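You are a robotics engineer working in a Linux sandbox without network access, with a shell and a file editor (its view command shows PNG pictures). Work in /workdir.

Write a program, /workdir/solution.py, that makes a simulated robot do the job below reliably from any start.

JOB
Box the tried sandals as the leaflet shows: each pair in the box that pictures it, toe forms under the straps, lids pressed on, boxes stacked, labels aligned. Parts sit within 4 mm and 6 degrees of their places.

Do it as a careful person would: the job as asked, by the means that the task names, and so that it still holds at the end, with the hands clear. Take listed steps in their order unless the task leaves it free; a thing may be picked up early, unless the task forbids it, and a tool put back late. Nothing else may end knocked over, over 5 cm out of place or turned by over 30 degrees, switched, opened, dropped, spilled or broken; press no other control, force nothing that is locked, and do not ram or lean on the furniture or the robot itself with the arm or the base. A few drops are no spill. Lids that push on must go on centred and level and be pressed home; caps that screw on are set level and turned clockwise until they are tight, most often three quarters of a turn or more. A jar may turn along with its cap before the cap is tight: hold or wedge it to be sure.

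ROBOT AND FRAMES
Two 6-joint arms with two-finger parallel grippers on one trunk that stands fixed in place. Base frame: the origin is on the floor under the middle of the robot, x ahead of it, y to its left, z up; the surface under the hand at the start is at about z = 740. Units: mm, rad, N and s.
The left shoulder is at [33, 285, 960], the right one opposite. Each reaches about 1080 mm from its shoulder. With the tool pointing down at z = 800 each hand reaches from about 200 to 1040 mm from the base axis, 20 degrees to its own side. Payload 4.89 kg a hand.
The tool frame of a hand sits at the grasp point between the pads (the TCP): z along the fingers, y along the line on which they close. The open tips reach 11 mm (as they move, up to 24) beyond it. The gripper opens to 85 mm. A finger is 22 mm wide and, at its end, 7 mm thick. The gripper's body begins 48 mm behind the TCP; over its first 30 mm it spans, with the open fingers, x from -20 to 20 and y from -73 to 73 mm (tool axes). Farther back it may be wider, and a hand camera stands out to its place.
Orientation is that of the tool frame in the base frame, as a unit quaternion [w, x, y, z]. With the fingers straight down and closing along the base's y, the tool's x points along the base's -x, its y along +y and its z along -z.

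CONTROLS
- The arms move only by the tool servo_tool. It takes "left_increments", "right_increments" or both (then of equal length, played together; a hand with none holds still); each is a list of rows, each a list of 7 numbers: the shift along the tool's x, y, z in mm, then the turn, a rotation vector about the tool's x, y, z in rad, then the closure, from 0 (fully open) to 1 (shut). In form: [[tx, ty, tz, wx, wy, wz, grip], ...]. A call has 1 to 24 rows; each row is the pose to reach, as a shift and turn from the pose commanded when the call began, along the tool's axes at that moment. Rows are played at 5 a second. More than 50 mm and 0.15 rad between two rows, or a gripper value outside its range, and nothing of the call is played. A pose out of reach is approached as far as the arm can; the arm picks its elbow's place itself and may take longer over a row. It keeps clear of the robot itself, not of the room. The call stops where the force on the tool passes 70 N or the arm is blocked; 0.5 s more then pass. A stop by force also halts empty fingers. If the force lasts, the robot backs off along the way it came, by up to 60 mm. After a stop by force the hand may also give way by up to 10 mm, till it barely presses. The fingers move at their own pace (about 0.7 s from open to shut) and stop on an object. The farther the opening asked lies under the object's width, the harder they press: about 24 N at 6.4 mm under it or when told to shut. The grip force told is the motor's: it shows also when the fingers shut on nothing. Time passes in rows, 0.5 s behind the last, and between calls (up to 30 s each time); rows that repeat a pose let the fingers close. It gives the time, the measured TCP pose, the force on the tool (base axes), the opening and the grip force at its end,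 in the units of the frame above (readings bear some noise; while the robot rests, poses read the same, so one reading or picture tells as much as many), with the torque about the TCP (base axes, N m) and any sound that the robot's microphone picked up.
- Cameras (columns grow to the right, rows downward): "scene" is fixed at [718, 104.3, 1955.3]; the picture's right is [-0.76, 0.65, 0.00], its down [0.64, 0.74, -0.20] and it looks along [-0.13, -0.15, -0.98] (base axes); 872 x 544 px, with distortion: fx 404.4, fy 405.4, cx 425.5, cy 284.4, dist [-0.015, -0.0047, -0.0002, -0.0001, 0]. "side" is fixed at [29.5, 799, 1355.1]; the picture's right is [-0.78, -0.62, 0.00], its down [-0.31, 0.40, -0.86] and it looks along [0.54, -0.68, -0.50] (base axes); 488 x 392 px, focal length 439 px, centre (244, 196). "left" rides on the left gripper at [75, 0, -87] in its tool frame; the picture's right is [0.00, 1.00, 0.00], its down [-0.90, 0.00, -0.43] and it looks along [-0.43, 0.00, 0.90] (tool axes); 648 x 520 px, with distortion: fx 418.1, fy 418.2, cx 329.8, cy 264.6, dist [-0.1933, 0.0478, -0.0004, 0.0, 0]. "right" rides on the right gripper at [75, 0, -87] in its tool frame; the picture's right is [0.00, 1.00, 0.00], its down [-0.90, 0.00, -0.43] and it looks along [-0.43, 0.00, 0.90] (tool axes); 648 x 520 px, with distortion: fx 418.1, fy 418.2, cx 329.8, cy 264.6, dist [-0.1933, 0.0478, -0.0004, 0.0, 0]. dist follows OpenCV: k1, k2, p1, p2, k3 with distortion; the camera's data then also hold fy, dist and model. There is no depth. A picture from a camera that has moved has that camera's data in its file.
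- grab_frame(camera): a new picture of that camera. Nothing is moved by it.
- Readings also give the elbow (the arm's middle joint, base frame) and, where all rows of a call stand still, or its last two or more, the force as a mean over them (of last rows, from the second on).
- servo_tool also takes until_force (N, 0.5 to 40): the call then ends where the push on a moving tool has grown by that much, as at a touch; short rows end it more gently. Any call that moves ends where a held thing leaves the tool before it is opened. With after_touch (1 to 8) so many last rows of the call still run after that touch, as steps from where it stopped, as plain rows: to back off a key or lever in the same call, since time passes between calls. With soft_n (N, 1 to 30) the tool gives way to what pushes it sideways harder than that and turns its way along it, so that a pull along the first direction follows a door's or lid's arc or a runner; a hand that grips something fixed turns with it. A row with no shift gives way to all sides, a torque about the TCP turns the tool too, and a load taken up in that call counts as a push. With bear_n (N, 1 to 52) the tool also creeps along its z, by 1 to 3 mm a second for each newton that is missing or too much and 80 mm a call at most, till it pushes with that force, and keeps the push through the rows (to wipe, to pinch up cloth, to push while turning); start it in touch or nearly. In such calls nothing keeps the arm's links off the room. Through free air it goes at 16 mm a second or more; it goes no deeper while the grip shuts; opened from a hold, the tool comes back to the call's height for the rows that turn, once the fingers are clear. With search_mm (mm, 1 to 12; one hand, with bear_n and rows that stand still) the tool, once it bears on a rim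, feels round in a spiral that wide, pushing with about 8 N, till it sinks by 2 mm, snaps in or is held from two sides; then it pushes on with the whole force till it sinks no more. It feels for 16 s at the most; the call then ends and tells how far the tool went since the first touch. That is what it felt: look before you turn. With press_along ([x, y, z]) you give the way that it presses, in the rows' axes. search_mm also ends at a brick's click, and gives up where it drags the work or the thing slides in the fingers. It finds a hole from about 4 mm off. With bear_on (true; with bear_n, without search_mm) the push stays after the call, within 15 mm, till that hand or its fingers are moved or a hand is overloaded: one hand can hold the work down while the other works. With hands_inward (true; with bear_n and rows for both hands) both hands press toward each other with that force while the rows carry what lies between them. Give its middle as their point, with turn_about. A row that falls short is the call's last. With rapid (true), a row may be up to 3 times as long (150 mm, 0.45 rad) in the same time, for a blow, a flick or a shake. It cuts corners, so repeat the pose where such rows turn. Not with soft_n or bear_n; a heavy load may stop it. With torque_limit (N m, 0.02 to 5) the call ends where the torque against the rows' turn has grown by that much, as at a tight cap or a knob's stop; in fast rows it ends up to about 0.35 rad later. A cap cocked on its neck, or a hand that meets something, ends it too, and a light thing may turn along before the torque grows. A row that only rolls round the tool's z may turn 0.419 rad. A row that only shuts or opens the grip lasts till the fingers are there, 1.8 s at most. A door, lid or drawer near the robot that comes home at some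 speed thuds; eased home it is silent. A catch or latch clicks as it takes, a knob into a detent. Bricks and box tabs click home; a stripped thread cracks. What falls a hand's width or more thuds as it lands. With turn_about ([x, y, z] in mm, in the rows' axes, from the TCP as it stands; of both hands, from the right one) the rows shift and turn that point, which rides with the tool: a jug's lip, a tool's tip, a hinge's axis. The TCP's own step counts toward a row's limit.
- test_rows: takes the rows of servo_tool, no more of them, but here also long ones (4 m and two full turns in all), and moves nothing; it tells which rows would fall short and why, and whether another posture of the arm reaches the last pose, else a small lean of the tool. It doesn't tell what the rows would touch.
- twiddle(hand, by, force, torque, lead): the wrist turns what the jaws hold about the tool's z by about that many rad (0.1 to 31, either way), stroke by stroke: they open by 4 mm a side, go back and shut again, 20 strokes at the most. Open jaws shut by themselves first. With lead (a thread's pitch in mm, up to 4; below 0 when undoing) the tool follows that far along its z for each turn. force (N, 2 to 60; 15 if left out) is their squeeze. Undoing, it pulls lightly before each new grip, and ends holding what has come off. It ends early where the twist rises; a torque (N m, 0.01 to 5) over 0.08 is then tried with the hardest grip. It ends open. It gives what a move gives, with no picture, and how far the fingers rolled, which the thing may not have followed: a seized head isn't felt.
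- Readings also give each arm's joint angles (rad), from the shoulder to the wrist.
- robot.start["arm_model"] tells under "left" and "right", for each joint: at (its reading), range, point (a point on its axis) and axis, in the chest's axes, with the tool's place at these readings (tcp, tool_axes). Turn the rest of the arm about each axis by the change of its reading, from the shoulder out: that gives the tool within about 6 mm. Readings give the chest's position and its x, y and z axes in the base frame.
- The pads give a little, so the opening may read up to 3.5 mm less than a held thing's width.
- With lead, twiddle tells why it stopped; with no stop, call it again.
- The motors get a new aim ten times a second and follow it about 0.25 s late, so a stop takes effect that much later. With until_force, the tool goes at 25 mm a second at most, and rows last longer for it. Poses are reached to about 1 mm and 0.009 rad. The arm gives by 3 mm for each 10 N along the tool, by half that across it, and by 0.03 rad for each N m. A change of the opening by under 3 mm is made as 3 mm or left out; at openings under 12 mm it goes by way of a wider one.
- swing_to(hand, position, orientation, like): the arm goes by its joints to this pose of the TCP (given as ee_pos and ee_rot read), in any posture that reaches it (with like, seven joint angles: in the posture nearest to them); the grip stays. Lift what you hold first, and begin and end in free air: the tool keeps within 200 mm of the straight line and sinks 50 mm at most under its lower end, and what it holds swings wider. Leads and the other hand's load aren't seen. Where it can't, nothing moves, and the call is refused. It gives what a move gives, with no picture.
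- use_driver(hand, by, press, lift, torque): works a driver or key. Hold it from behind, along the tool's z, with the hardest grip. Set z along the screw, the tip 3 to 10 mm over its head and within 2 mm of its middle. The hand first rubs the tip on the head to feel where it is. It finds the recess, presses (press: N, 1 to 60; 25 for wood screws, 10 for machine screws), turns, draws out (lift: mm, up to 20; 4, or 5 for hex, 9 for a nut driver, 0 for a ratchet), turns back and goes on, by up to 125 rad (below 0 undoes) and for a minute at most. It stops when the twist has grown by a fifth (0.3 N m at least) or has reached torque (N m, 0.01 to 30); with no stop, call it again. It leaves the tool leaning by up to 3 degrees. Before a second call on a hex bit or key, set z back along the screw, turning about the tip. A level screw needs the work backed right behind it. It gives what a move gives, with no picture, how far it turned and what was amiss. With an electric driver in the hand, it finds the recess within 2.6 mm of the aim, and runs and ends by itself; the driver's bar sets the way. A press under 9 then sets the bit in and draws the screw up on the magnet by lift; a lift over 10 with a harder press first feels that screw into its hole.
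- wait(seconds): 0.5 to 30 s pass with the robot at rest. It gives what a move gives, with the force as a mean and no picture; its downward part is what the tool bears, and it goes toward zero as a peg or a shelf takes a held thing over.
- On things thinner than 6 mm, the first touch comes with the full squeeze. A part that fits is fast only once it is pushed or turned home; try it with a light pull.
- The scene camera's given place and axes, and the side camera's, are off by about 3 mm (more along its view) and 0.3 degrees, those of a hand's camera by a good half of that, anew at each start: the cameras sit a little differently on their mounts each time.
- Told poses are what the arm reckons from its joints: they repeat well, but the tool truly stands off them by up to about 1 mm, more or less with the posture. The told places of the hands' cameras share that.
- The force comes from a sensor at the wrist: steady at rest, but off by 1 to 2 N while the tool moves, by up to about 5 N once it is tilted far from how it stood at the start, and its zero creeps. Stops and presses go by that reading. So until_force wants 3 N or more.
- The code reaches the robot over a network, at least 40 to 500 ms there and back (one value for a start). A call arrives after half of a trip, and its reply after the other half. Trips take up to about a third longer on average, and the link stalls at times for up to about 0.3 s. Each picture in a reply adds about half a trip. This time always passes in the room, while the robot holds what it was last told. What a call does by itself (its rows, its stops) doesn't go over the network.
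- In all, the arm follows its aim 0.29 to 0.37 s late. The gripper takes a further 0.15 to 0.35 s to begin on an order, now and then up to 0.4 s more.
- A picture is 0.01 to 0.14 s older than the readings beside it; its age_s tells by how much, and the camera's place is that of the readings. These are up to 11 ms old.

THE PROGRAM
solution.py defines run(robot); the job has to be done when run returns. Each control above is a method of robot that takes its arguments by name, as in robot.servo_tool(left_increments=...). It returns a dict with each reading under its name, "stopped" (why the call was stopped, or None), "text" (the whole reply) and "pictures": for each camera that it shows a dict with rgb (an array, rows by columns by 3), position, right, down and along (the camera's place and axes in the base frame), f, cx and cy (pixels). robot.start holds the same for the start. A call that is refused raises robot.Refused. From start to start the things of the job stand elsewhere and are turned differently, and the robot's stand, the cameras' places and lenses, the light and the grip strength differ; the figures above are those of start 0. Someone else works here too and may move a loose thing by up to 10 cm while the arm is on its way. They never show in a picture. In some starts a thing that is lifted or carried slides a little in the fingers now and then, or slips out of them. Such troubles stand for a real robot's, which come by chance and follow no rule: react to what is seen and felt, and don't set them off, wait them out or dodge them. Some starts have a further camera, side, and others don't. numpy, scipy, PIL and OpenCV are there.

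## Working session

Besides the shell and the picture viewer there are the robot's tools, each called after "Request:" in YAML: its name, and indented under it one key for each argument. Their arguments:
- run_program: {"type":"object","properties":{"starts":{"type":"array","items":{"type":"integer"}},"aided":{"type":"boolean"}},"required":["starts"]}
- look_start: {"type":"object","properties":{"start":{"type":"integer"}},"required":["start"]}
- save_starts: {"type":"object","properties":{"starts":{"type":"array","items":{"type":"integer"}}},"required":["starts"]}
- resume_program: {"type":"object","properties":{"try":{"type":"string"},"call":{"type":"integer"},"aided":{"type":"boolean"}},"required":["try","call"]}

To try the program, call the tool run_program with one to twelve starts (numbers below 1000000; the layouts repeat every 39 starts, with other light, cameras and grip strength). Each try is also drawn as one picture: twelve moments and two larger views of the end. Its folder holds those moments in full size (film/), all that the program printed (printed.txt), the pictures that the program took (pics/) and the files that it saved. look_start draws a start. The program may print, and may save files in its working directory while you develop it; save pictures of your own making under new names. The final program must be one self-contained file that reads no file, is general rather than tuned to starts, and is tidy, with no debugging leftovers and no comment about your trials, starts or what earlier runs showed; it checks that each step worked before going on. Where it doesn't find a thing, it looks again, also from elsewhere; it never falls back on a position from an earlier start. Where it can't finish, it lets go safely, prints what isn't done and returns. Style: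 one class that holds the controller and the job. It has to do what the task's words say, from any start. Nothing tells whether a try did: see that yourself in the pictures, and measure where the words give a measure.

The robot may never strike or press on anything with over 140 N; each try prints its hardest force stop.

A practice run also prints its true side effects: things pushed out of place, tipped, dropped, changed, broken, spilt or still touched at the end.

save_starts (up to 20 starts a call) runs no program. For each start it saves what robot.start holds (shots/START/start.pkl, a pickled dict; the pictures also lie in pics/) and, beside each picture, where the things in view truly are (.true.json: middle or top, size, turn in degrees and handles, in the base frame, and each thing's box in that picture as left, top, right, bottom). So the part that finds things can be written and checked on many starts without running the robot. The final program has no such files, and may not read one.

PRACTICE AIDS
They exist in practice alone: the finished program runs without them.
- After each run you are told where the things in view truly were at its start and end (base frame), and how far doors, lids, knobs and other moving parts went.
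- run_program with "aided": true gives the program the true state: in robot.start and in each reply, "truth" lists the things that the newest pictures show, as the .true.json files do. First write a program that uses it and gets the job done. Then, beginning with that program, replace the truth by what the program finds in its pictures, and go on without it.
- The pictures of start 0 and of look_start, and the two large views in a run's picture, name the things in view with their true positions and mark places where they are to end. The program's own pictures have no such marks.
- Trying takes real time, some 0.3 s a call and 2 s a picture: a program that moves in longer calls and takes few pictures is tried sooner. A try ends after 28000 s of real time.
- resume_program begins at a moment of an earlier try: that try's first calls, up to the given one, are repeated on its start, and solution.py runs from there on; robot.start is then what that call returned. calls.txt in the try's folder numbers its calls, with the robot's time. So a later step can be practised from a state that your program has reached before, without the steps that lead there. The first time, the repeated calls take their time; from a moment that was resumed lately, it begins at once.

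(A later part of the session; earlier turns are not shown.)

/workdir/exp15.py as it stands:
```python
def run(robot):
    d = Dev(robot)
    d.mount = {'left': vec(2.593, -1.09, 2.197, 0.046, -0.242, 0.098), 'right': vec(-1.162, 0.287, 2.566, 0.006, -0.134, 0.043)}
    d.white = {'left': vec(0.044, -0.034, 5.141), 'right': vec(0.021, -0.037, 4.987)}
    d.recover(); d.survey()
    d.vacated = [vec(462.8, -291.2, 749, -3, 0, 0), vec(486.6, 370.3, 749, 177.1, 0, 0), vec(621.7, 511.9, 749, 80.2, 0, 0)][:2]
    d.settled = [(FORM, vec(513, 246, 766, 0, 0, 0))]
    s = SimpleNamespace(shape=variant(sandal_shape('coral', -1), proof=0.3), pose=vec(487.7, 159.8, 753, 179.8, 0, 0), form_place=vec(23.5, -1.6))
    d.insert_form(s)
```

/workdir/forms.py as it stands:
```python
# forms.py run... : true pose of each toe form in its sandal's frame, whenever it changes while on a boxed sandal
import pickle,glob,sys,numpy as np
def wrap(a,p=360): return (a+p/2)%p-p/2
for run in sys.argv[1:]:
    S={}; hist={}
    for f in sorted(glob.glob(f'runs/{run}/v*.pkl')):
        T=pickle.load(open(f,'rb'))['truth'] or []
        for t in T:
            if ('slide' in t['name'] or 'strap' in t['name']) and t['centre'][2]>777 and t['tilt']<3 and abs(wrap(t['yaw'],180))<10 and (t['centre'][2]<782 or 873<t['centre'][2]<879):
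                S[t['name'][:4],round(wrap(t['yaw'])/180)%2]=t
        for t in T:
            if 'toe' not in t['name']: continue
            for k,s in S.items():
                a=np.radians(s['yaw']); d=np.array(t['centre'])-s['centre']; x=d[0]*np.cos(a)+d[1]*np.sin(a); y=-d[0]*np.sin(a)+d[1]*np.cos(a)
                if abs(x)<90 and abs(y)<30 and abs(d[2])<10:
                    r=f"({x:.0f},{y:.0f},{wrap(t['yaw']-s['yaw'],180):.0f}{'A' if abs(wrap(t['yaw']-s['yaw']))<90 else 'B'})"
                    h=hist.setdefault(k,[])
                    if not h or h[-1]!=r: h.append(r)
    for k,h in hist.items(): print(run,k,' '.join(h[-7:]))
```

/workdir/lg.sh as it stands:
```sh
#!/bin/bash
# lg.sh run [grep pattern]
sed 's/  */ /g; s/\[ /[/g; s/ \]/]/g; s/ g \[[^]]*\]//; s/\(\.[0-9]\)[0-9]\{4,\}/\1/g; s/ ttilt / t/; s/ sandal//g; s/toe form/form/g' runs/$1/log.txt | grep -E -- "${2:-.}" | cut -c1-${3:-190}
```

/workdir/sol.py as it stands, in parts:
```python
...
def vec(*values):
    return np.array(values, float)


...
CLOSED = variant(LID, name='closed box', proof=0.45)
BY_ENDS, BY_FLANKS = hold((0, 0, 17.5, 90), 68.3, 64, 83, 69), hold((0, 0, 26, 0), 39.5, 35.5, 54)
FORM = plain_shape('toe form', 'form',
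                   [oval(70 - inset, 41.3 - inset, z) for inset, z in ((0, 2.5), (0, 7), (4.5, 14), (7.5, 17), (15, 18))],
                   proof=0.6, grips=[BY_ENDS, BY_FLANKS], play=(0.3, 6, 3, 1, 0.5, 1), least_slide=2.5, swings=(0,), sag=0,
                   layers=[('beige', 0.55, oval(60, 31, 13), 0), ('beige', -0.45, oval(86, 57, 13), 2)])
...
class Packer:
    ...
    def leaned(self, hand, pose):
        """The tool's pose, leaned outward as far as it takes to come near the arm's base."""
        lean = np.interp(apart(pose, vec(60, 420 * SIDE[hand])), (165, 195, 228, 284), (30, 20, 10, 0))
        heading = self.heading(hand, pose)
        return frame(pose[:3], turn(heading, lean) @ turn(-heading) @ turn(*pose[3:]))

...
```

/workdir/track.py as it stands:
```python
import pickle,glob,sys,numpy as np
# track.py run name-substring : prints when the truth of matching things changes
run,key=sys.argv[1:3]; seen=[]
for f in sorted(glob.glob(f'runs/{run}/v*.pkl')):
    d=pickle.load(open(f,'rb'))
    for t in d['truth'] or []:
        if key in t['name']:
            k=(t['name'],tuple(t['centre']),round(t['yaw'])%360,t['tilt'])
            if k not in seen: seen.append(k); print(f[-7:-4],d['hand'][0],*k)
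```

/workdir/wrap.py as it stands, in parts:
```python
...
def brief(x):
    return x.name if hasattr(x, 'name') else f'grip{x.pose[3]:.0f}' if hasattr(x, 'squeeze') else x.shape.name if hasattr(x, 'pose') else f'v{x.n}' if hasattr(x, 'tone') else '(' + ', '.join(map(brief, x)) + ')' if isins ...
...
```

Request:
resume_program:
  try: "065_start65"
  call: 145
  aided: true

```text
start 65: the program crashed; ended at 336 s after 10 calls; force stops 0; side effects: none; picture: runs/069_start65/film.png
truly, at the start (base frame, mm): coral slide sandal middle [463.0, -290.0, 775.0], turned -3.0 degrees; toe form middle [621.0, 512.0, 758.0], turned 79.0 degrees; coral slide sandal middle [487.0, 370.0, 775.0], turned 177.0 degrees; toe form middle [661.0, -338.0, 758.0], turned 50.0 degrees; lagoon sandal box middle [490.0, -13.0, 797.0], turned -90.0 degrees; teal cross-strap sandal middle [463.0, 480.0, 774.0], turned -177.0 degrees; toe form middle [740.0, 484.0, 758.0], turned 100.0 degrees; teal cross-strap sandal middle [487.0, -180.0, 774.0], turned 3.0 degrees; toe form middle [824.0, -303.0, 758.0], turned 79.0 degrees; navy box lid middle [762.0, 267.0, 763.0], turned 180.0 degrees; navy box lid middle [762.0, -77.0, 763.0], turned 180.0 degrees; coral sandal box middle [490.0, 203.0, 797.0], turned -90.0 degrees; number one cube middle [630.0, -434.0, 754.0], turned -88.0 degrees; returns board middle [590.0, 95.0, 744.0], turned -90.0 degrees; number nine cube middle [692.0, -434.0, 754.0], turned -89.0 degrees
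truly, at the end (base frame, mm): coral slide sandal middle [489.0, 245.0, 779.0], turned 1.0 degrees; toe form middle [513.0, 248.0, 774.0], turned -179.0 degrees; coral slide sandal middle [489.0, 160.0, 779.0], turned 180.0 degrees; toe form middle [661.0, -338.0, 758.0], turned 50.0 degrees; lagoon sandal box middle [490.0, -13.0, 797.0], turned -90.0 degrees; teal cross-strap sandal middle [463.0, 480.0, 774.0], turned -177.0 degrees; toe form middle [712.0, 472.0, 758.0], turned 98.0 degrees; teal cross-strap sandal middle [487.0, -180.0, 774.0], turned 3.0 degrees; toe form middle [824.0, -303.0, 758.0], turned 79.0 degrees; navy box lid middle [762.0, 267.0, 763.0], turned -180.0 degrees; navy box lid middle [762.0, -77.0, 763.0], turned -180.0 degrees; boxing leaflet middle [975.0, 95.0, 873.0], turned -90.0 degrees; number three cube middle [754.0, -434.0, 754.0], turned -92.0 degrees; number nine cube middle [692.0, -434.0, 754.0], turned -89.0 degrees; number one cube middle [630.0, -434.0, 754.0], turned -88.0 degrees; coral sandal box middle [490.0, 203.0, 797.0], turned -90.0 degrees
   EXC in insert_form c10 v6: 'numpy.ndarray' object has no attribute 'pose'
Traceback (most recent call last):
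  File "solution.py", line 1185, in run
    d.insert_form(s)
    ~~~~~~~~~~~~~^^^
  File "solution.py", line 1160, in f
    try: r = inner(s, *a, **k)
             ~~~~~^^^^^^^^^^^^
  File "solution.py", line 825, in insert_form
    hand, pose = self.install(FORM, lambda hand: compose(self.refresh(hand, sandal), start),
                 ~~~~~~~~~~~~^^^^^^^^^^^^^^^^^^^^^^^^^^^^^^^^^^^^^^^^^^^^^^^^^^^^^^^^^^^^^^^
  File "solution.py", line 1159, in f
    log('   ' * s.depth, f'> {name} c{s.calls} t{s.state["time"]:.0f}', brief(tuple(x for x in a if not callable(x))), *([s.state[a[0] + '_width'], s.state[a[0] + '_gripper_force'], s.force(a[0])] if name == 'let_go' else [])); s.depth += 1
                                                                        ~~~~~^^^^^^^^^^^^^^^^^^^^^^^^^^^^^^^^^^^^^^^^
  File "solution.py", line 1155, in brief
    return x.name if hasattr(x, 'name') else f'grip{x.pose[3]:.0f}' if hasattr(x, 'squeeze') else x.shape.name if hasattr(x, 'pose') else f'v{x.n}' if hasattr(x, 'tone') else '(' + ', '.join(map(brief, x)) + ')' if isinstance(x, tuple) else str(x)
                                                                                                                                                                                     ~~~~~~~~~^^^^^^^^^^^^^^^
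  File "solution.py", line 1155, in brief
    return x.name if hasattr(x, 'name') else f'grip{x.pose[3]:.0f}' if hasattr(x, 'squeeze') else x.shape.name if hasattr(x, 'pose') else f'v{x.n}' if hasattr(x, 'tone') else '(' + ', '.join(map(brief, x)) + ')' if isinstance(x, tuple) else str(x)
                                                    ^^^^^^
AttributeError: 'numpy.ndarray' object has no attribute 'pose'
```

```bash
cd /workdir && ./lg.sh 069_start65 "^ *[<>!]|EXC" 170 | head -70; python track.py 069_start65 form
```

```text
 > recover c0 t323 ()
 > survey c1 t325 ()
 > insert_form c10 t335 (coral right)
 EXC in insert_form c10 v6: 'numpy.ndarray' object has no attribute 'pose'
001 l toe form (513.0, 248.0, 774.0) 181 1
001 l toe form (661.0, -338.0, 758.0) 50 0
001 l toe form (712.0, 472.0, 758.0) 98 0
001 l toe form (824.0, -303.0, 758.0) 79 0
```

```bash
cd /workdir && sed -i "s/hasattr(x, 'squeeze') else/hasattr(x, 'soft') else/" wrap.py && cat sol.py wrap.py exp15.py > solution.py && python - <<'E'
from solution import *
print(brief((vec(1,2), BY_FLANKS, FORM, SimpleNamespace(shape=FORM,pose=1))))
E
```

```text
([1. 2.], grip0, toe form, toe form)
```

Request:
resume_program:
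  try: "065_start65"
  call: 145
  aided: true

```text
start 65: the program ran to its end; ended at 506 s after 86 calls; force stops 0; side effects: none; picture: runs/070_start65/film.png
truly, at the start (base frame, mm): coral slide sandal middle [463.0, -290.0, 775.0], turned -3.0 degrees; toe form middle [621.0, 512.0, 758.0], turned 79.0 degrees; coral slide sandal middle [487.0, 370.0, 775.0], turned 177.0 degrees; toe form middle [661.0, -338.0, 758.0], turned 50.0 degrees; lagoon sandal box middle [490.0, -13.0, 797.0], turned -90.0 degrees; teal cross-strap sandal middle [463.0, 480.0, 774.0], turned -177.0 degrees; toe form middle [740.0, 484.0, 758.0], turned 100.0 degrees; teal cross-strap sandal middle [487.0, -180.0, 774.0], turned 3.0 degrees; toe form middle [824.0, -303.0, 758.0], turned 79.0 degrees; navy box lid middle [762.0, 267.0, 763.0], turned 180.0 degrees; navy box lid middle [762.0, -77.0, 763.0], turned 180.0 degrees; coral sandal box middle [490.0, 203.0, 797.0], turned -90.0 degrees; number one cube middle [630.0, -434.0, 754.0], turned -88.0 degrees; returns board middle [590.0, 95.0, 744.0], turned -90.0 degrees; number nine cube middle [692.0, -434.0, 754.0], turned -89.0 degrees
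truly, at the end (base frame, mm): coral slide sandal middle [489.0, 245.0, 779.0], turned 1.0 degrees; coral slide sandal middle [489.0, 159.0, 779.0], turned 179.0 degrees; toe form middle [661.0, -338.0, 758.0], turned 50.0 degrees; lagoon sandal box middle [490.0, -13.0, 797.0], turned -90.0 degrees; teal cross-strap sandal middle [463.0, 480.0, 774.0], turned -177.0 degrees; toe form middle [465.0, 161.0, 774.0], turned 0.0 degrees; teal cross-strap sandal middle [487.0, -180.0, 774.0], turned 3.0 degrees; toe form middle [824.0, -303.0, 758.0], turned 79.0 degrees; navy box lid middle [762.0, 267.0, 763.0], turned 180.0 degrees; navy box lid middle [762.0, -77.0, 763.0], turned -180.0 degrees; coral sandal box middle [490.0, 203.0, 797.0], turned -90.0 degrees; returns board middle [590.0, 95.0, 744.0], turned -90.0 degrees; number two cube middle [630.0, -558.0, 754.0], turned -85.0 degrees; number nine cube middle [630.0, -620.0, 754.0], turned -90.0 degrees; number nine cube middle [630.0, -496.0, 754.0], turned -94.0 degrees; boxing leaflet middle [975.0, 95.0, 873.0], turned -90.0 degrees
```

```bash
cd /workdir && ./lg.sh 070_start65 "^ *[<>!]|EXC" 150 | grep -v "find" | head -70; python track.py 070_start65 form
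```

```text
 > recover c0 t323 ()
 > survey c1 t325 ()
 > insert_form c10 t335 (coral right)
 > install c10 t335 (form, [546.2 168.3 768.3 179.8 0. 0.], (7, 2.5, 5))
 > pick c15 t349 (left, form, grip90, [712.5 472.3 749. 98.1 -0. 0.], v7, [712.5 472.3 749. 98.1 -0. 0.])
 !stop 19 stopped in row 9 (left hand): the force on the tool changed by as much as was asked; the commanded pose now lies on the row's line, as far a
 > let_go c19 t357 (left, 83) 85.2 0.1 [-1.6 1. 1.4]
 < pick False
 > pick c24 t366 (left, form, grip0, [712.4 472.2 749. 97.8 0. 0.], v10, [712.4 472.2 749. 97.8 0. 0.])
 > load_offset c30 t380 ()
 < load_offset [0. -0. -0. 0. 0. -0.]
 < pick True
 < pick w 38.8 [-0.9 0.8 0.6] grasp [-0.2 -0.2 26.1 0.3 0.1 0.1]
 > set_down c31 t380 ([486.6 370.3 749. 177.1 0. 0.])
 > load_offset c32 t385 ()
 < load_offset [0. -0. -0. 0. 0. 0.]
 > load_offset c35 t392 ()
 < load_offset [0. -0. -0. 0. 0. -0.]
 !stop 38 stopped in row 4 (left hand): the force on the tool changed by as much as was asked; the commanded pose now lies on the row's line, as far a
 > let_go c38 t395 (left, 54) 38.8 10.5 [-0.9 -0.3 -0.1]
 > pick c45 t411 (left, form, grip90, [486.7 371.7 749. 176. 0. 0.], v16, [486.7 371.7 749. 176. 0. 0.])
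 > load_offset c51 t425 ()
 < load_offset [0.1 1. 1.4 0.4 0. -0.2]
 < pick True
 < pick w 68.4 [-0.1 0.3 3.4] grasp [-0.1 -0.1 18.3 -90. -0.2 0.1]
 > set_down c52 t425 ([546.7 168.4 768.3 179.8 -0. -0.])
 > load_offset c54 t434 ()
 < load_offset [-0. 2.5 3.3 -0.4 -0.1 -0.3]
 > load_offset c57 t440 ()
 < load_offset [0. -0.5 -1.3 0.2 0. -0.1]
 > let_go c60 t443 (left, 83) 68.4 17.1 [-2.7 0.9 3.2]
 < install (left, [546.9 165.9 768.3 179.9 0. 0.])
 > lead_form c66 t451 (left, coral right, [-58.9 -6.4 15.3 0.1 -0. 0.])
 > let_go c73 t471 (left, 43) 37.6 11.1 [0.2 -0.7 -0.6]
 > form_in_sandal c75 t474 (left, coral right)
 < form_in_sandal [12.3 -2.6 12.9 0.4 2. 0.]
 > push_form c78 t482 (left, coral right, [12.3 -2.6 12.9 0.4 2. 0.], 23.5)
 > let_go c82 t496 (left, 0) 0.0 30.3 [-0.7 -0.4 -0.3]
 > form_in_sandal c83 t498 (left, coral right)
 < form_in_sandal [22.5 -2.2 12.7 0.4 1.2 0.]
001 l toe form (513.0, 248.0, 774.0) 181 1
001 l toe form (661.0, -338.0, 758.0) 50 0
001 l toe form (712.0, 472.0, 758.0) 98 0
001 l toe form (824.0, -303.0, 758.0) 79 0
013 l toe form (713.0, 472.0, 758.0) 97 0
014 l toe form (486.0, 371.0, 877.0) 176 0
015 l toe form (487.0, 371.0, 767.0) 177 0
016 l toe form (487.0, 371.0, 758.0) 176 0
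020 l toe form (547.0, 170.0, 879.0) 0 7
021 l toe form (547.0, 167.0, 784.0) 0 6
022 l toe form (547.0, 166.0, 777.0) 0 1
024 l toe form (475.0, 161.0, 775.0) 0 1
025 l toe form (465.0, 161.0, 774.0) 0 1
```

```bash
cd /workdir && sed -i "s/hold((0, 0, 26, 0), 39.5, 35.5, 54)/hold((0, 0, 26, 0), 38.8, 35.3, 54)/" sol.py && cat sol.py wrap.py > solution.py && cp sol.py tmp/sol_071.py
```

```text
(no output)
```

Request:
run_program:
  starts: [58,30,31,34,35,36,37]
  aided: true

```text
start 58: the program ran to its end; ended at 1121 s after 459 calls; force stops 0; side effects: none; picture: runs/071_start58/film.png
truly, at the start (base frame, mm): coral slide sandal middle [382.0, -512.0, 774.0], turned 129.0 degrees; toe form middle [546.0, 345.0, 758.0], turned -104.0 degrees; coral slide sandal middle [387.0, 221.0, 775.0], turned 177.0 degrees; toe form middle [542.0, -498.0, 758.0], turned -132.0 degrees; lagoon sandal box middle [390.0, -163.0, 797.0], turned -90.0 degrees; teal cross-strap sandal middle [340.0, 362.0, 774.0], turned -180.0 degrees; toe form middle [690.0, 394.0, 756.0], turned 20.0 degrees; teal cross-strap sandal middle [387.0, -330.0, 774.0], turned 3.0 degrees; toe form middle [690.0, -445.0, 758.0], turned -174.0 degrees; navy box lid middle [662.0, 117.0, 763.0], turned -180.0 degrees; navy box lid middle [662.0, -227.0, 763.0], turned -180.0 degrees; coral sandal box middle [390.0, 53.0, 797.0], turned -90.0 degrees; boxing leaflet middle [875.0, -33.0, 873.0], turned -91.0 degrees; number one cube middle [530.0, -584.0, 754.0], turned -88.0 degrees; number nine cube middle [592.0, -584.0, 754.0], turned -89.0 degrees; returns board middle [490.0, -55.0, 744.0], turned -90.0 degrees
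truly, at the end (base frame, mm): coral slide sandal middle [390.0, 95.0, 779.0], turned 1.0 degrees; toe form middle [414.0, 97.0, 774.0], turned 0.0 degrees; coral slide sandal middle [391.0, 9.0, 779.0], turned 179.0 degrees; toe form middle [418.0, 99.0, 872.0], turned 0.0 degrees; lagoon sandal box middle [392.0, 53.0, 895.0], turned -90.0 degrees; teal cross-strap sandal middle [392.0, 98.0, 876.0], turned 0.0 degrees; toe form middle [367.0, 13.0, 774.0], turned 1.0 degrees; toe form middle [369.0, 13.0, 872.0], turned 180.0 degrees; navy box lid middle [391.0, 53.0, 833.0], turned -90.0 degrees; navy box lid middle [392.0, 53.0, 931.0], turned -90.0 degrees; number one cube middle [530.0, -584.0, 754.0], turned -88.0 degrees; number nine cube middle [530.0, -646.0, 754.0], turned -94.0 degrees; number two cube middle [530.0, -708.0, 754.0], turned -85.0 degrees; number nine cube middle [592.0, -584.0, 754.0], turned -89.0 degrees; number two cube middle [592.0, -646.0, 754.0], turned -98.0 degrees; number nine cube middle [530.0, -770.0, 754.0], turned -90.0 degrees
calls 459 pictures 127 time 1121 cpu 46

start 30: the program ran to its end; ended at 1235 s after 481 calls; force stops 0; side effects: none; picture: runs/071_start30/film.png
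truly, at the start (base frame, mm): coral slide sandal middle [463.0, -439.0, 775.0], turned -3.0 degrees; toe form middle [646.0, 348.0, 758.0], turned 86.0 degrees; coral slide sandal middle [487.0, 221.0, 775.0], turned 177.0 degrees; toe form middle [689.0, -486.0, 758.0], turned 42.0 degrees; lagoon sandal box middle [490.0, -163.0, 797.0], turned -90.0 degrees; teal cross-strap sandal middle [462.0, 373.0, 774.0], turned -9.0 degrees; toe form middle [794.0, 381.0, 758.0], turned 141.0 degrees; teal cross-strap sandal middle [487.0, -330.0, 774.0], turned 3.0 degrees; toe form middle [812.0, -438.0, 758.0], turned -159.0 degrees; navy box lid middle [762.0, 117.0, 763.0], turned -180.0 degrees; navy box lid middle [762.0, -227.0, 763.0], turned -180.0 degrees; coral sandal box middle [490.0, 53.0, 797.0], turned -90.0 degrees; returns board middle [590.0, -55.0, 744.0], turned -90.0 degrees; number one cube middle [630.0, -584.0, 754.0], turned -88.0 degrees; number nine cube middle [692.0, -584.0, 754.0], turned -89.0 degrees; number three cube middle [754.0, -584.0, 754.0], turned -92.0 degrees
truly, at the end (base frame, mm): coral slide sandal middle [491.0, 95.0, 779.0], turned 0.0 degrees; toe form middle [515.0, 98.0, 774.0], turned -179.0 degrees; coral slide sandal middle [489.0, 8.0, 779.0], turned 178.0 degrees; toe form middle [515.0, 97.0, 872.0], turned -179.0 degrees; lagoon sandal box middle [491.0, 52.0, 895.0], turned -90.0 degrees; teal cross-strap sandal middle [490.0, 96.0, 876.0], turned 0.0 degrees; toe form middle [465.0, 12.0, 774.0], turned -1.0 degrees; toe form middle [468.0, 12.0, 872.0], turned 179.0 degrees; navy box lid middle [491.0, 52.0, 833.0], turned -90.0 degrees; navy box lid middle [491.0, 52.0, 931.0], turned -90.0 degrees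; number one cube middle [630.0, -584.0, 754.0], turned -88.0 degrees
calls 481 pictures 134 time 1234 cpu 47

start 31: the program ran to its end; ended at 1161 s after 465 calls; force stops 0; side effects: none; picture: runs/071_start31/film.png
truly, at the start (base frame, mm): coral slide sandal middle [424.0, -479.0, 775.0], turned -168.0 degrees; toe form middle [695.0, 362.0, 758.0], turned -98.0 degrees; coral slide sandal middle [487.0, 221.0, 775.0], turned 177.0 degrees; toe form middle [689.0, -487.0, 758.0], turned -97.0 degrees; lagoon sandal box middle [490.0, -163.0, 797.0], turned -90.0 degrees; teal cross-strap sandal middle [451.0, 358.0, 774.0], turned 9.0 degrees; toe form middle [816.0, 358.0, 758.0], turned 82.0 degrees; teal cross-strap sandal middle [487.0, -330.0, 774.0], turned 3.0 degrees; toe form middle [845.0, -465.0, 758.0], turned 4.0 degrees; navy box lid middle [762.0, 117.0, 763.0], turned -180.0 degrees; navy box lid middle [762.0, -227.0, 763.0], turned -180.0 degrees; number one cube middle [630.0, -584.0, 754.0], turned -88.0 degrees; number nine cube middle [692.0, -584.0, 754.0], turned -89.0 degrees; number three cube middle [754.0, -584.0, 754.0], turned -92.0 degrees; coral sandal box middle [490.0, 53.0, 797.0], turned -90.0 degrees; number nine cube middle [630.0, -646.0, 754.0], turned -94.0 degrees
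truly, at the end (base frame, mm): coral slide sandal middle [490.0, 95.0, 779.0], turned 1.0 degrees; toe form middle [515.0, 95.0, 872.0], turned 3.0 degrees; lagoon sandal box middle [490.0, 51.0, 895.0], turned -90.0 degrees; teal cross-strap sandal middle [490.0, 95.0, 876.0], turned 1.0 degrees; toe form middle [466.0, 12.0, 774.0], turned -1.0 degrees; teal cross-strap sandal middle [491.0, 10.0, 876.0], turned -179.0 degrees; toe form middle [467.0, 10.0, 872.0], turned 2.0 degrees; navy box lid middle [490.0, 52.0, 833.0], turned -90.0 degrees; navy box lid middle [490.0, 51.0, 931.0], turned -89.0 degrees; number one cube middle [630.0, -584.0, 754.0], turned -88.0 degrees
   EXC in set_down c300 v90: stopped in row 5 (right hand): the held thing left the tool; the commanded pose is now the measured one
calls 465 pictures 130 time 1161 cpu 46

start 34: the program ran to its end; ended at 1294 s after 481 calls; force stops 0; side effects: none; picture: runs/071_start34/film.png
truly, at the start (base frame, mm): coral slide sandal middle [513.0, -340.0, 775.0], turned -3.0 degrees; toe form middle [735.0, 455.0, 758.0], turned 15.0 degrees; coral slide sandal middle [466.0, 303.0, 775.0], turned -1.0 degrees; toe form middle [735.0, -345.0, 758.0], turned 174.0 degrees; lagoon sandal box middle [540.0, -63.0, 797.0], turned -90.0 degrees; teal cross-strap sandal middle [513.0, 430.0, 774.0], turned -177.0 degrees; toe form middle [875.0, 466.0, 758.0], turned 136.0 degrees; teal cross-strap sandal middle [537.0, -230.0, 774.0], turned 3.0 degrees; toe form middle [913.0, -347.0, 756.0], turned 76.0 degrees; navy box lid middle [812.0, 217.0, 763.0], turned 180.0 degrees; navy box lid middle [812.0, -127.0, 763.0], turned 180.0 degrees; coral sandal box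 middle [540.0, 153.0, 797.0], turned -90.0 degrees
truly, at the end (base frame, mm): coral slide sandal middle [539.0, 195.0, 779.0], turned 0.0 degrees; toe form middle [564.0, 196.0, 774.0], turned -179.0 degrees; coral slide sandal middle [539.0, 109.0, 779.0], turned 179.0 degrees; toe form middle [561.0, 198.0, 872.0], turned -179.0 degrees; lagoon sandal box middle [540.0, 152.0, 895.0], turned -90.0 degrees; teal cross-strap sandal middle [539.0, 197.0, 876.0], turned 1.0 degrees; toe form middle [515.0, 115.0, 774.0], turned -1.0 degrees; teal cross-strap sandal middle [539.0, 110.0, 876.0], turned -179.0 degrees; toe form middle [513.0, 112.0, 872.0], turned 180.0 degrees; navy box lid middle [540.0, 152.0, 833.0], turned -90.0 degrees; navy box lid middle [540.0, 152.0, 931.0], turned -90.0 degrees
The toe form in the coral right sandal is over 4 mm off its place.
calls 481 pictures 132 time 1294 cpu 46

start 35: the program ran to its end; ended at 1218 s after 463 calls; force stops 0; side effects: none; picture: runs/071_start35/film.png
truly, at the start (base frame, mm): coral slide sandal middle [476.0, -326.0, 775.0], turned 15.0 degrees; toe form middle [671.0, 501.0, 758.0], turned -141.0 degrees; coral slide sandal middle [487.0, 370.0, 775.0], turned 177.0 degrees; toe form middle [679.0, -326.0, 758.0], turned -128.0 degrees; lagoon sandal box middle [490.0, -13.0, 797.0], turned -90.0 degrees; teal cross-strap sandal middle [463.0, 480.0, 774.0], turned -177.0 degrees; toe form middle [847.0, 510.0, 758.0], turned 0.0 degrees; teal cross-strap sandal middle [487.0, -180.0, 774.0], turned 3.0 degrees; toe form middle [827.0, -310.0, 758.0], turned -138.0 degrees; navy box lid middle [762.0, 267.0, 763.0], turned 180.0 degrees; navy box lid middle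 [762.0, -77.0, 763.0], turned 180.0 degrees; coral sandal box middle [490.0, 203.0, 797.0], turned -90.0 degrees; number one cube middle [630.0, -434.0, 754.0], turned -88.0 degrees; returns board middle [590.0, 95.0, 744.0], turned -90.0 degrees; number nine cube middle [692.0, -434.0, 754.0], turned -89.0 degrees; number nine cube middle [630.0, -496.0, 754.0], turned -94.0 degrees
truly, at the end (base frame, mm): coral slide sandal middle [490.0, 247.0, 779.0], turned 0.0 degrees; toe form middle [515.0, 246.0, 774.0], turned 1.0 degrees; coral slide sandal middle [491.0, 158.0, 779.0], turned 178.0 degrees; toe form middle [516.0, 248.0, 872.0], turned 1.0 degrees; lagoon sandal box middle [492.0, 203.0, 895.0], turned -90.0 degrees; teal cross-strap sandal middle [491.0, 247.0, 876.0], turned 0.0 degrees; toe form middle [467.0, 162.0, 774.0], turned 180.0 degrees; toe form middle [468.0, 161.0, 872.0], turned -178.0 degrees; navy box lid middle [491.0, 203.0, 833.0], turned -90.0 degrees; navy box lid middle [492.0, 203.0, 931.0], turned -90.0 degrees; number two cube middle [630.0, -558.0, 754.0], turned -85.0 degrees; number nine cube middle [630.0, -620.0, 754.0], turned -90.0 degrees; number nine cube middle [630.0, -496.0, 754.0], turned -94.0 degrees
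calls 463 pictures 128 time 1218 cpu 46

start 36: the program ran to its end; ended at 1148 s after 502 calls; force stops 0; side effects: none; picture: runs/071_start36/film.png
truly, at the start (base frame, mm): coral slide sandal middle [413.0, -389.0, 775.0], turned -3.0 degrees; toe form middle [627.0, 408.0, 758.0], turned -165.0 degrees; coral slide sandal middle [437.0, 271.0, 775.0], turned 177.0 degrees; toe form middle [617.0, -454.0, 756.0], turned 145.0 degrees; lagoon sandal box middle [440.0, -113.0, 797.0], turned -90.0 degrees; teal cross-strap sandal middle [413.0, 380.0, 774.0], turned -177.0 degrees; toe form middle [815.0, 397.0, 756.0], turned 114.0 degrees; teal cross-strap sandal middle [437.0, -280.0, 774.0], turned 3.0 degrees; toe form middle [715.0, -442.0, 758.0], turned 87.0 degrees; navy box lid middle [712.0, 167.0, 763.0], turned -180.0 degrees; navy box lid middle [712.0, -177.0, 763.0], turned -180.0 degrees; number one cube middle [580.0, -534.0, 754.0], turned -88.0 degrees; number nine cube middle [642.0, -534.0, 754.0], turned -89.0 degrees; number three cube middle [704.0, -534.0, 754.0], turned -92.0 degrees; number nine cube middle [580.0, -596.0, 754.0], turned -94.0 degrees; coral sandal box middle [440.0, 103.0, 797.0], turned -90.0 degrees
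truly, at the end (base frame, mm): coral slide sandal middle [439.0, 145.0, 779.0], turned 1.0 degrees; toe form middle [464.0, 146.0, 774.0], turned 2.0 degrees; coral slide sandal middle [440.0, 59.0, 779.0], turned 179.0 degrees; lagoon sandal box middle [440.0, 103.0, 895.0], turned -90.0 degrees; teal cross-strap sandal middle [440.0, 145.0, 876.0], turned 1.0 degrees; toe form middle [416.0, 62.0, 774.0], turned 1.0 degrees; toe form middle [414.0, 62.0, 872.0], turned 2.0 degrees; navy box lid middle [440.0, 103.0, 833.0], turned -90.0 degrees; navy box lid middle [440.0, 103.0, 931.0], turned -90.0 degrees; number one cube middle [580.0, -534.0, 754.0], turned -88.0 degrees; number nine cube middle [580.0, -596.0, 754.0], turned -94.0 degrees; number two cube middle [580.0, -658.0, 754.0], turned -85.0 degrees; number nine cube middle [580.0, -720.0, 754.0], turned -90.0 degrees
   EXC in set_down c300 v90: stopped in row 18 (right hand): the held thing left the tool; the commanded pose is now the measured one
calls 502 pictures 145 time 1148 cpu 48

start 37: the program ran to its end; ended at 1170 s after 467 calls; force stops 0; side effects: none; picture: runs/071_start37/film.png
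truly, at the start (base frame, mm): coral slide sandal middle [463.0, -440.0, 775.0], turned -3.0 degrees; toe form middle [627.0, 323.0, 758.0], turned -108.0 degrees; coral slide sandal middle [487.0, 220.0, 775.0], turned 177.0 degrees; toe form middle [672.0, -432.0, 758.0], turned -98.0 degrees; lagoon sandal box middle [490.0, -163.0, 797.0], turned -90.0 degrees; teal cross-strap sandal middle [455.0, 376.0, 774.0], turned -2.0 degrees; toe form middle [811.0, 376.0, 758.0], turned 162.0 degrees; teal cross-strap sandal middle [487.0, -330.0, 774.0], turned 3.0 degrees; toe form middle [851.0, -508.0, 755.0], turned -180.0 degrees; navy box lid middle [762.0, 117.0, 763.0], turned 180.0 degrees; navy box lid middle [762.0, -227.0, 763.0], turned 180.0 degrees; coral sandal box middle [490.0, 53.0, 797.0], turned -90.0 degrees; returns board middle [590.0, -55.0, 744.0], turned -90.0 degrees; number one cube middle [630.0, -584.0, 754.0], turned -88.0 degrees
truly, at the end (base frame, mm): coral slide sandal middle [491.0, 97.0, 779.0], turned 1.0 degrees; toe form middle [515.0, 98.0, 774.0], turned 2.0 degrees; coral slide sandal middle [491.0, 9.0, 779.0], turned 179.0 degrees; lagoon sandal box middle [491.0, 53.0, 895.0], turned -90.0 degrees; teal cross-strap sandal middle [492.0, 98.0, 876.0], turned -1.0 degrees; toe form middle [467.0, 14.0, 774.0], turned 0.0 degrees; toe form middle [466.0, 13.0, 872.0], turned -179.0 degrees; navy box lid middle [491.0, 54.0, 833.0], turned -90.0 degrees; navy box lid middle [491.0, 53.0, 931.0], turned -90.0 degrees; number one cube middle [630.0, -584.0, 754.0], turned -88.0 degrees
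   EXC in pick c49 v22: the coral left sandal has moved
calls 467 pictures 134 time 1170 cpu 46
```

```bash
cd /workdir; python acc.py $(cd runs; ls -d 071_*); python forms.py 071_start34; ./lg.sh 071_start34 "^ *[<>!]|EXC" 150 | grep -v "find\|load_off" | awk '/insert_form.*coral right/,/> close/'; cat acc.py
```

```text
071_start30 [491.0, 52.0] -90.0 box(0,0,0) fL+(0,2,1) fL-(-2,1,-1) fU+(0,0,1)/0.5 fU-(1,1,-1)/1.6 lidL(0,0,0) lidU(0,0,0)/0.0 sL+(0,0,0) sL-(-2,-1,-2) sU+(-1,1,0)/1.4 sU-(0,0,-1)/0.0
071_start31 [490.0, 52.0] -90.0 box(0,-1,0) fL+(0,-2,-2) fL-(0,1,-1) fU+(1,-2,3)/1.1 fU-(1,-1,2)/1.0 lidL(0,0,0) lidU(0,-1,1)/0.0 sL+(0,0,1) sL-(0,-1,-2) sU+(0,0,1)/1.0 sU-(1,1,1)/2.2
071_start34 [540.0, 152.0] -90.0 box(0,0,0) fL+(0,-0,1) fL-(-1,4,-1)! fU+(-3,2,1)!/3.4 fU-(-3,1,0)/3.3 lidL(0,0,0) lidU(0,0,0)/0.0 sL+(-1,0,0) sL-(-1,0,-1) sU+(-1,2,1)/2.2 sU-(-1,1,1)/1.4
071_start35 [491.0, 203.0] -90.0 box(1,0,0) fL+(0,-2,1) fL-(0,0,0) fU+(1,0,1)/0.5 fU-(1,-1,2)/0.7 lidL(0,0,0) lidU(1,0,0)/0.0 sL+(-1,1,0) sL-(0,-2,-2) sU+(0,1,0)/1.4 sU-(1,-1,0)/1.0
071_start36 [440.0, 103.0] -90.0 box(0,0,0) fL+(0,-2,2) fL-(0,0,1) fU+(-1,-0,2)/1.1 fU-(-2,0,2)/2.0 lidL(0,0,0) lidU(0,0,0)/0.0 sL+(-1,-1,1) sL-(0,-1,-1) sU+(0,-1,1)/1.0 sU-(-1,-1,-1)/1.4
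071_start37 [491.0, 54.0] -90.0 box(0,-1,0) fL+(0,-0,2) fL-(0,1,0) fU+(0,-0,0)/0.5 fU-(-1,0,1)/1.6 lidL(0,0,0) lidU(0,-1,0)/0.0 sL+(0,0,1) sL-(0,-2,-1) sU+(1,1,-1)/2.2 sU-(-1,-1,0)/1.0
071_start58 [391.0, 53.0] -90.0 box(1,0,0) fL+(-1,-0,0) fL-(0,1,1) fU+(3,2,0)!/2.5 fU-(2,1,0)/1.6 lidL(0,0,0) lidU(1,0,0)/0.0 sL+(-1,-1,1) sL-(0,-1,-1) sU+(1,2,0)/2.0 sU-(2,0,-1)/1.0
071_start34 ('cora', 0) (-59,-8,0B) (13,0,2B) (24,0,1B) (25,0,1B) (25,1,1B) (24,1,1B) (25,1,1B)
071_start34 ('cora', 1) (-59,-6,0B) (-59,-8,-1B) (14,-6,0B) (25,-6,0B) (24,-6,0B)
071_start34 ('teal', 0) (-59,-9,-1B) (15,1,0B) (23,2,1B) (23,1,1B) (22,1,1B) (23,2,1B) (22,1,0B)
071_start34 ('teal', 1) (-57,-9,0A) (12,-3,-2A) (26,-2,0A) (26,-3,-1A) (26,-2,-1A)
 > insert_form c138 t347 (coral right)
 > install c138 t347 (form, [598.5 117.9 768.3 179.7 0. -0.], (7, 2.5, 5))
 > pick c143 t360 (left, form, grip90, [876.4 466.8 749. 135.4 -0. 0.], v46, [876.4 466.8 749. 135.4 -0. 0.])
 < pick True
 < pick w 68.5 [-0.4 -0.5 1.8] grasp [0.1 -0.5 18.1 -89.8 0.3 -0.]
 > set_down c150 t375 ([598.5 117.8 768.3 179.7 0. -0.])
 > let_go c158 t394 (left, 83) 68.5 19.5 [-0.2 -1. 2.6]
 < install (left, [598.9 116.5 768.3 178.8 0. 0.])
 > lead_form c164 t403 (left, coral right, [-59.1 -7.2 15.3 -0.8 -0. 0.])
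 > let_go c171 t424 (left, 43) 37.7 12.6 [1.1 -0.3 1.1]
 > form_in_sandal c173 t428 (left, coral right)
 < form_in_sandal [15.5 -5.9 12.8 0.8 2. 0.]
 > push_form c176 t436 (left, coral right, [15.5 -5.9 12.8 0.8 2. 0.], 23.3)
 > let_go c180 t451 (left, 0) 0.0 28.7 [1.4 -0.4 1.1]
 > form_in_sandal c181 t453 (left, coral right)
 < form_in_sandal [25.9 -5.8 12.6 0.9 1.2 0.]
 > close c184 t461 (box)
# acc.py run... : last true pose of each part, error in the frame of its parent and of the coral box
import pickle,glob,sys,numpy as np
def wrap(a,p=360): return (a+p/2)%p-p/2
def rel(t,b,o=90):
    a=np.radians(b['yaw']+o); d=np.array(t['centre'],float)-b['centre']; return np.array([d[0]*np.cos(a)+d[1]*np.sin(a),-d[0]*np.sin(a)+d[1]*np.cos(a),d[2]])
for run in sys.argv[1:]:
    last={}; B=None
    for f in sorted(glob.glob(f'runs/{run}/v*.pkl')):
        T=pickle.load(open(f,'rb'))['truth'] or []
        for t in T:
            if t['name']=='coral sandal box': B=t
        for t in T:
            if B is None: continue
            p=rel(t,B); n=t['name']; lv='U' if p[2]>60 else 'L'
            if abs(p[0])>60 or abs(p[1])>60: continue
            if 'lagoon' in n: last['box']=t
            elif 'box lid' in n: last['lid'+('U' if p[2]>100 else 'L')]=t
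            elif 'toe' in n: last['f'+lv+'+-'[int(p[1]<0)]]=t
            elif 'sandal' in n and 'box' not in n: last['s'+lv+'+-'[int(p[1]<0)]]=t
    out=[]
    for k in sorted(last):
        t=last[k]; ideal={'s+':(0,43),'s-':(0,-43),'f+':(24,44.5),'f-':(-24,-41.3)}.get(k[0]+k[-1],(0,0))
        e=rel(t,B)[:2]-ideal; s=f"{k}({e[0]:.0f},{e[1]:.0f},{wrap(t['yaw']-B['yaw'],90):.0f})"+'!'*int(np.hypot(*e)>3.3)
        if 'U' in k and 'box' in last: e=rel(t,last['box'])[:2]-ideal; s+=f"/{np.hypot(*e):.1f}"
        out.append(s)
    print(run,B['centre'][:2],B['yaw'],' '.join(out))
```

```bash
cd /workdir && cat forms.py; for r in $(cd runs; ls -d 065_* 071_*); do python forms.py $r; done | awk '{r=$1; k=$2 $3; last=""; out=""; for(i=4;i<=NF;i++){split(substr($i,2),a,","); if(a[1]+0<-40) last=$i; else if(out==""){out=$i}} print k, substr(r,10), last, out, $NF}' | sort | awk '{k=$1; $1=""; s[k]=s[k] " |" $0} END{for(k in s) print k, s[k]}'
```

```text
# forms.py run... : true pose of each toe form in its sandal's frame, whenever it changes while on a boxed sandal
import pickle,glob,sys,numpy as np
def wrap(a,p=360): return (a+p/2)%p-p/2
for run in sys.argv[1:]:
    S={}; hist={}
    for f in sorted(glob.glob(f'runs/{run}/v*.pkl')):
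        T=pickle.load(open(f,'rb'))['truth'] or []
        for t in T:
            if ('slide' in t['name'] or 'strap' in t['name']) and t['centre'][2]>777 and t['tilt']<3 and abs(wrap(t['yaw'],180))<10 and (t['centre'][2]<782 or 873<t['centre'][2]<879):
                S[t['name'][:4],round(wrap(t['yaw'])/180)%2]=t
        for t in T:
            if 'toe' not in t['name']: continue
            for k,s in S.items():
                a=np.radians(s['yaw']); d=np.array(t['centre'])-s['centre']; x=d[0]*np.cos(a)+d[1]*np.sin(a); y=-d[0]*np.sin(a)+d[1]*np.cos(a)
                if abs(x)<90 and abs(y)<30 and abs(d[2])<10:
                    r=f"({x:.0f},{y:.0f},{wrap(t['yaw']-s['yaw'],180):.0f}{'A' if abs(wrap(t['yaw']-s['yaw']))<90 else 'B'})"
                    h=hist.setdefault(k,[])
                    if not h or h[-1]!=r: h.append(r)
    for k,h in hist.items(): print(run,k,' '.join(h[-7:]))
('cora',0)  | 30 (-60,-8,0B) (13,2,1B) (24,3,1B) | 31 (-57,-8,0A) (14,1,-2A) (24,-0,-3A) | 34 (-59,-8,0B) (13,0,2B) (25,1,1B) | 35 (-58,-7,-1A) (13,-1,0A) (25,-1,1A) | 36 (-57,-8,0A) (15,1,-1A) (25,1,1A) | 37 (-57,-7,-1A) (13,1,0A) (24,1,1A) | 45 (-57,-10,1B) (13,0,1B) (24,-0,0B) | 51 (24,1,0B) (24,1,0B) | 52 (-57,-8,1A) (13,0,-1A) (25,1,0A) | 57 (-58,-10,0B) (13,1,2B) (25,1,1B) | 58 (-58,-7,-1A) (14,1,1A) (25,1,2A) | 58 (-58,-9,0A) (13,1,-1A) (24,2,-1A) | 60 (-59,-7,-1B) (13,0,1B) (25,1,1B) | 61 (-59,-10,0B) (13,0,1B) (24,2,1B) | 62 (-58,-8,1A) (13,0,-1A) (24,2,1A) | 63 (13,0,0B) (24,-1,0B) | 65 (-59,-8,-1B) (14,2,-1B) (24,3,0B) | 67 (-58,-7,0A) (13,0,0A) (24,0,1A) | 68 (-58,-8,0A) (13,0,0A) (25,0,1A)
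('cora',1)  | 30 (-58,-7,0B) (14,-5,0B) (24,-3,1B) | 31 (-59,-7,0B) (13,-4,1B) (24,-3,1B) | 34 (-59,-8,-1B) (14,-6,0B) (24,-6,0B) | 35 (-57,-7,1A) (13,-4,1A) (24,-3,2A) | 36 (-59,-9,0B) (14,-4,2B) (24,-3,2B) | 37 (23,-4,1B) (24,-5,1B) | 45 (-57,-9,1A) (13,-3,-1A) (22,-3,0A) | 51 (-58,-10,0A) (13,-4,-1A) (24,-3,0A) | 52 (-58,-8,-2B) (13,-4,3B) (24,-4,3B) | 57 (-58,-10,0B) (15,-3,2B) (24,-3,2B) | 58 (-57,-10,2B) (14,-4,3B) (24,-4,2B) | 58 (-58,-11,2B) (12,-3,2B) (24,-2,2B) | 60 (-56,-9,-1B) (14,-4,1B) (25,-4,0B) | 61 (-58,-7,0B) (13,-3,1B) (23,-4,1B) | 62 (-59,-8,2B) (13,-4,0B) (23,-4,0B) | 63 (-59,-8,1A) (13,-3,-1A) (24,-2,-1A) | 67 (-58,-8,1A) (14,-3,-1A) (24,-3,0A) | 68 (-59,-7,0B) (14,-2,4B) (23,-3,3B)
('teal',0)  | 30 (-57,-12,-1B) (13,0,1B) (25,1,1B) | 31 (-59,-8,0A) (14,-0,1A) (25,-0,2A) | 34 (-59,-9,-1B) (15,1,0B) (22,1,0B) | 35 (-59,-8,-1A) (13,1,0A) (25,1,1A) | 36 (-58,-12,1B) (13,1,1B) (23,2,1B) | 37 (-59,-9,0A) (13,-1,1A) (23,0,1A) | 45 (-58,-8,-1B) (14,0,0B) (22,1,-1B) | 51 (-58,-8,-1B) (13,-0,0B) (22,0,1B) | 52 (-60,-9,-1B) (13,1,0B) (23,2,1B) | 57 (-57,-9,-1A) (14,1,-1A) (26,1,0A) | 58 (-56,-11,1A) (13,0,-1A) (26,1,0A) | 60 (-59,-7,-1B) (14,1,1B) (24,0,1B) | 61 (-59,-8,0B) (12,1,-2B) (24,2,0B) | 62 (-60,-8,-1A) (13,1,-1A) (24,1,-1A) | 63 (-56,-9,1B) (13,-1,1B) (24,0,1B) | 67 (-58,-8,0A) (14,0,-2A) (24,0,-1A) | 68 (-60,-9,-1B) (12,-0,0B) (24,-0,0B)
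('teal',1)  | 30 (-58,-8,0A) (14,-3,-2A) (23,-3,0A) | 31 (-58,-10,-1B) (14,-0,1B) (24,-0,1B) | 34 (-57,-9,0A) (12,-3,-2A) (26,-2,-1A) | 35 (-58,-7,0A) (13,-3,0A) (24,-2,2A) | 36 (-59,-8,2B) (14,-3,2B) (25,-3,3B) | 37 (-59,-8,-3A) (14,-3,0A) (24,-3,1A) | 45 (-59,-6,-1B) (15,-2,2B) (24,-2,1B) | 51 (-56,-7,1B) (15,-3,2B) (24,-3,1B) | 52 (-57,-9,0B) (13,-1,-1B) (25,-1,-1B) | 57 (-60,-7,-3B) (13,-1,3B) (24,-1,1B) | 58 (-60,-7,0A) (14,-4,-1A) (24,-3,1A) | 60 (-59,-9,0B) (13,-4,1B) (25,-2,1B) | 61 (-58,-6,0A) (14,-2,-1A) (25,-2,0A) | 62 (-57,-8,0A) (14,-2,0A) (25,-2,1A) | 63 (-59,-7,0A) (15,-4,-2A) (24,-4,-1A) | 67 (-58,-7,0B) (15,-3,2B) (24,-3,2B) | 68 (-58,-9,0A) (14,-1,2A) (24,0,3A)
```

```bash
cd /workdir && ./lg.sh 071_start34 "" 170 | awk '/insert_form.*coral right/,/> close/' | awk '/< pick True/,/push_form/' | grep -v "fit form" | tail -32
```

```text
 < pick True
 < pick w 68.5 [-0.4 -0.5 1.8] grasp [0.1 -0.5 18.1 -89.8 0.3 -0.]
 > set_down c150 t375 ([598.5 117.8 768.3 179.7 0. -0.])
 > load_offset c152 t384 ()
 < load_offset [0. 2.4 2.5 0.1 0. -0.2]
 > load_offset c155 t390 ()
 < load_offset [0.1 -1.5 -2.2 0.5 0.1 0.]
 > let_go c158 t394 (left, 83) 68.5 19.5 [-0.2 -1. 2.6]
 > find c160 t398 (form, [598.5 117.8 768.3 179.7 0. -0.], [598.5 117.9 768.3 179.7 0. -0.], left)
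 < find (left, [598.9 116.5 768.3 178.8 0. 0.], v52)
 > find c162 t400 (coral right, [539.9 109.4 753. 179.7 0. -0.], [539.9 109.4 753. 179.7 0. -0.], left, 130)
 fit coral right [53] -> [539.4 109.8 752.8 179.9 0.5 -1.3] q 0.51 ERR [0.2 -0.8 -0.2] -0.1 t0
 fit coral right [53] -> [539.8 109.6 753. 179.7 0. -0.] q 0.51 ERR [0.8 -0.4 0.] -0.3 t0
 fit coral right [53] -> [539.8 109.6 753. 179.7 0. -0.] q 0.51 ERR [0.8 -0.4 0.] -0.3 t0
 < find (left, [539.8 109.6 753. 179.7 0. -0.], v53)
 < install (left, [598.9 116.5 768.3 178.8 0. 0.])
 > lead_form c164 t403 (left, coral right, [-59.1 -7.2 15.3 -0.8 -0. 0.])
 > let_go c171 t424 (left, 43) 37.7 12.6 [1.1 -0.3 1.1]
 > form_in_sandal c173 t428 (left, coral right)
 fit coral right [54] -> [539. 107.6 753. 178.9 0. -0.] q 0.61 ERR [-0. -0.4 0.] -0.1 t0
 < form_in_sandal [15.5 -5.9 12.8 0.8 2. 0.]
 > push_form c176 t436 (left, coral right, [15.5 -5.9 12.8 0.8 2. 0.], 23.3)
```

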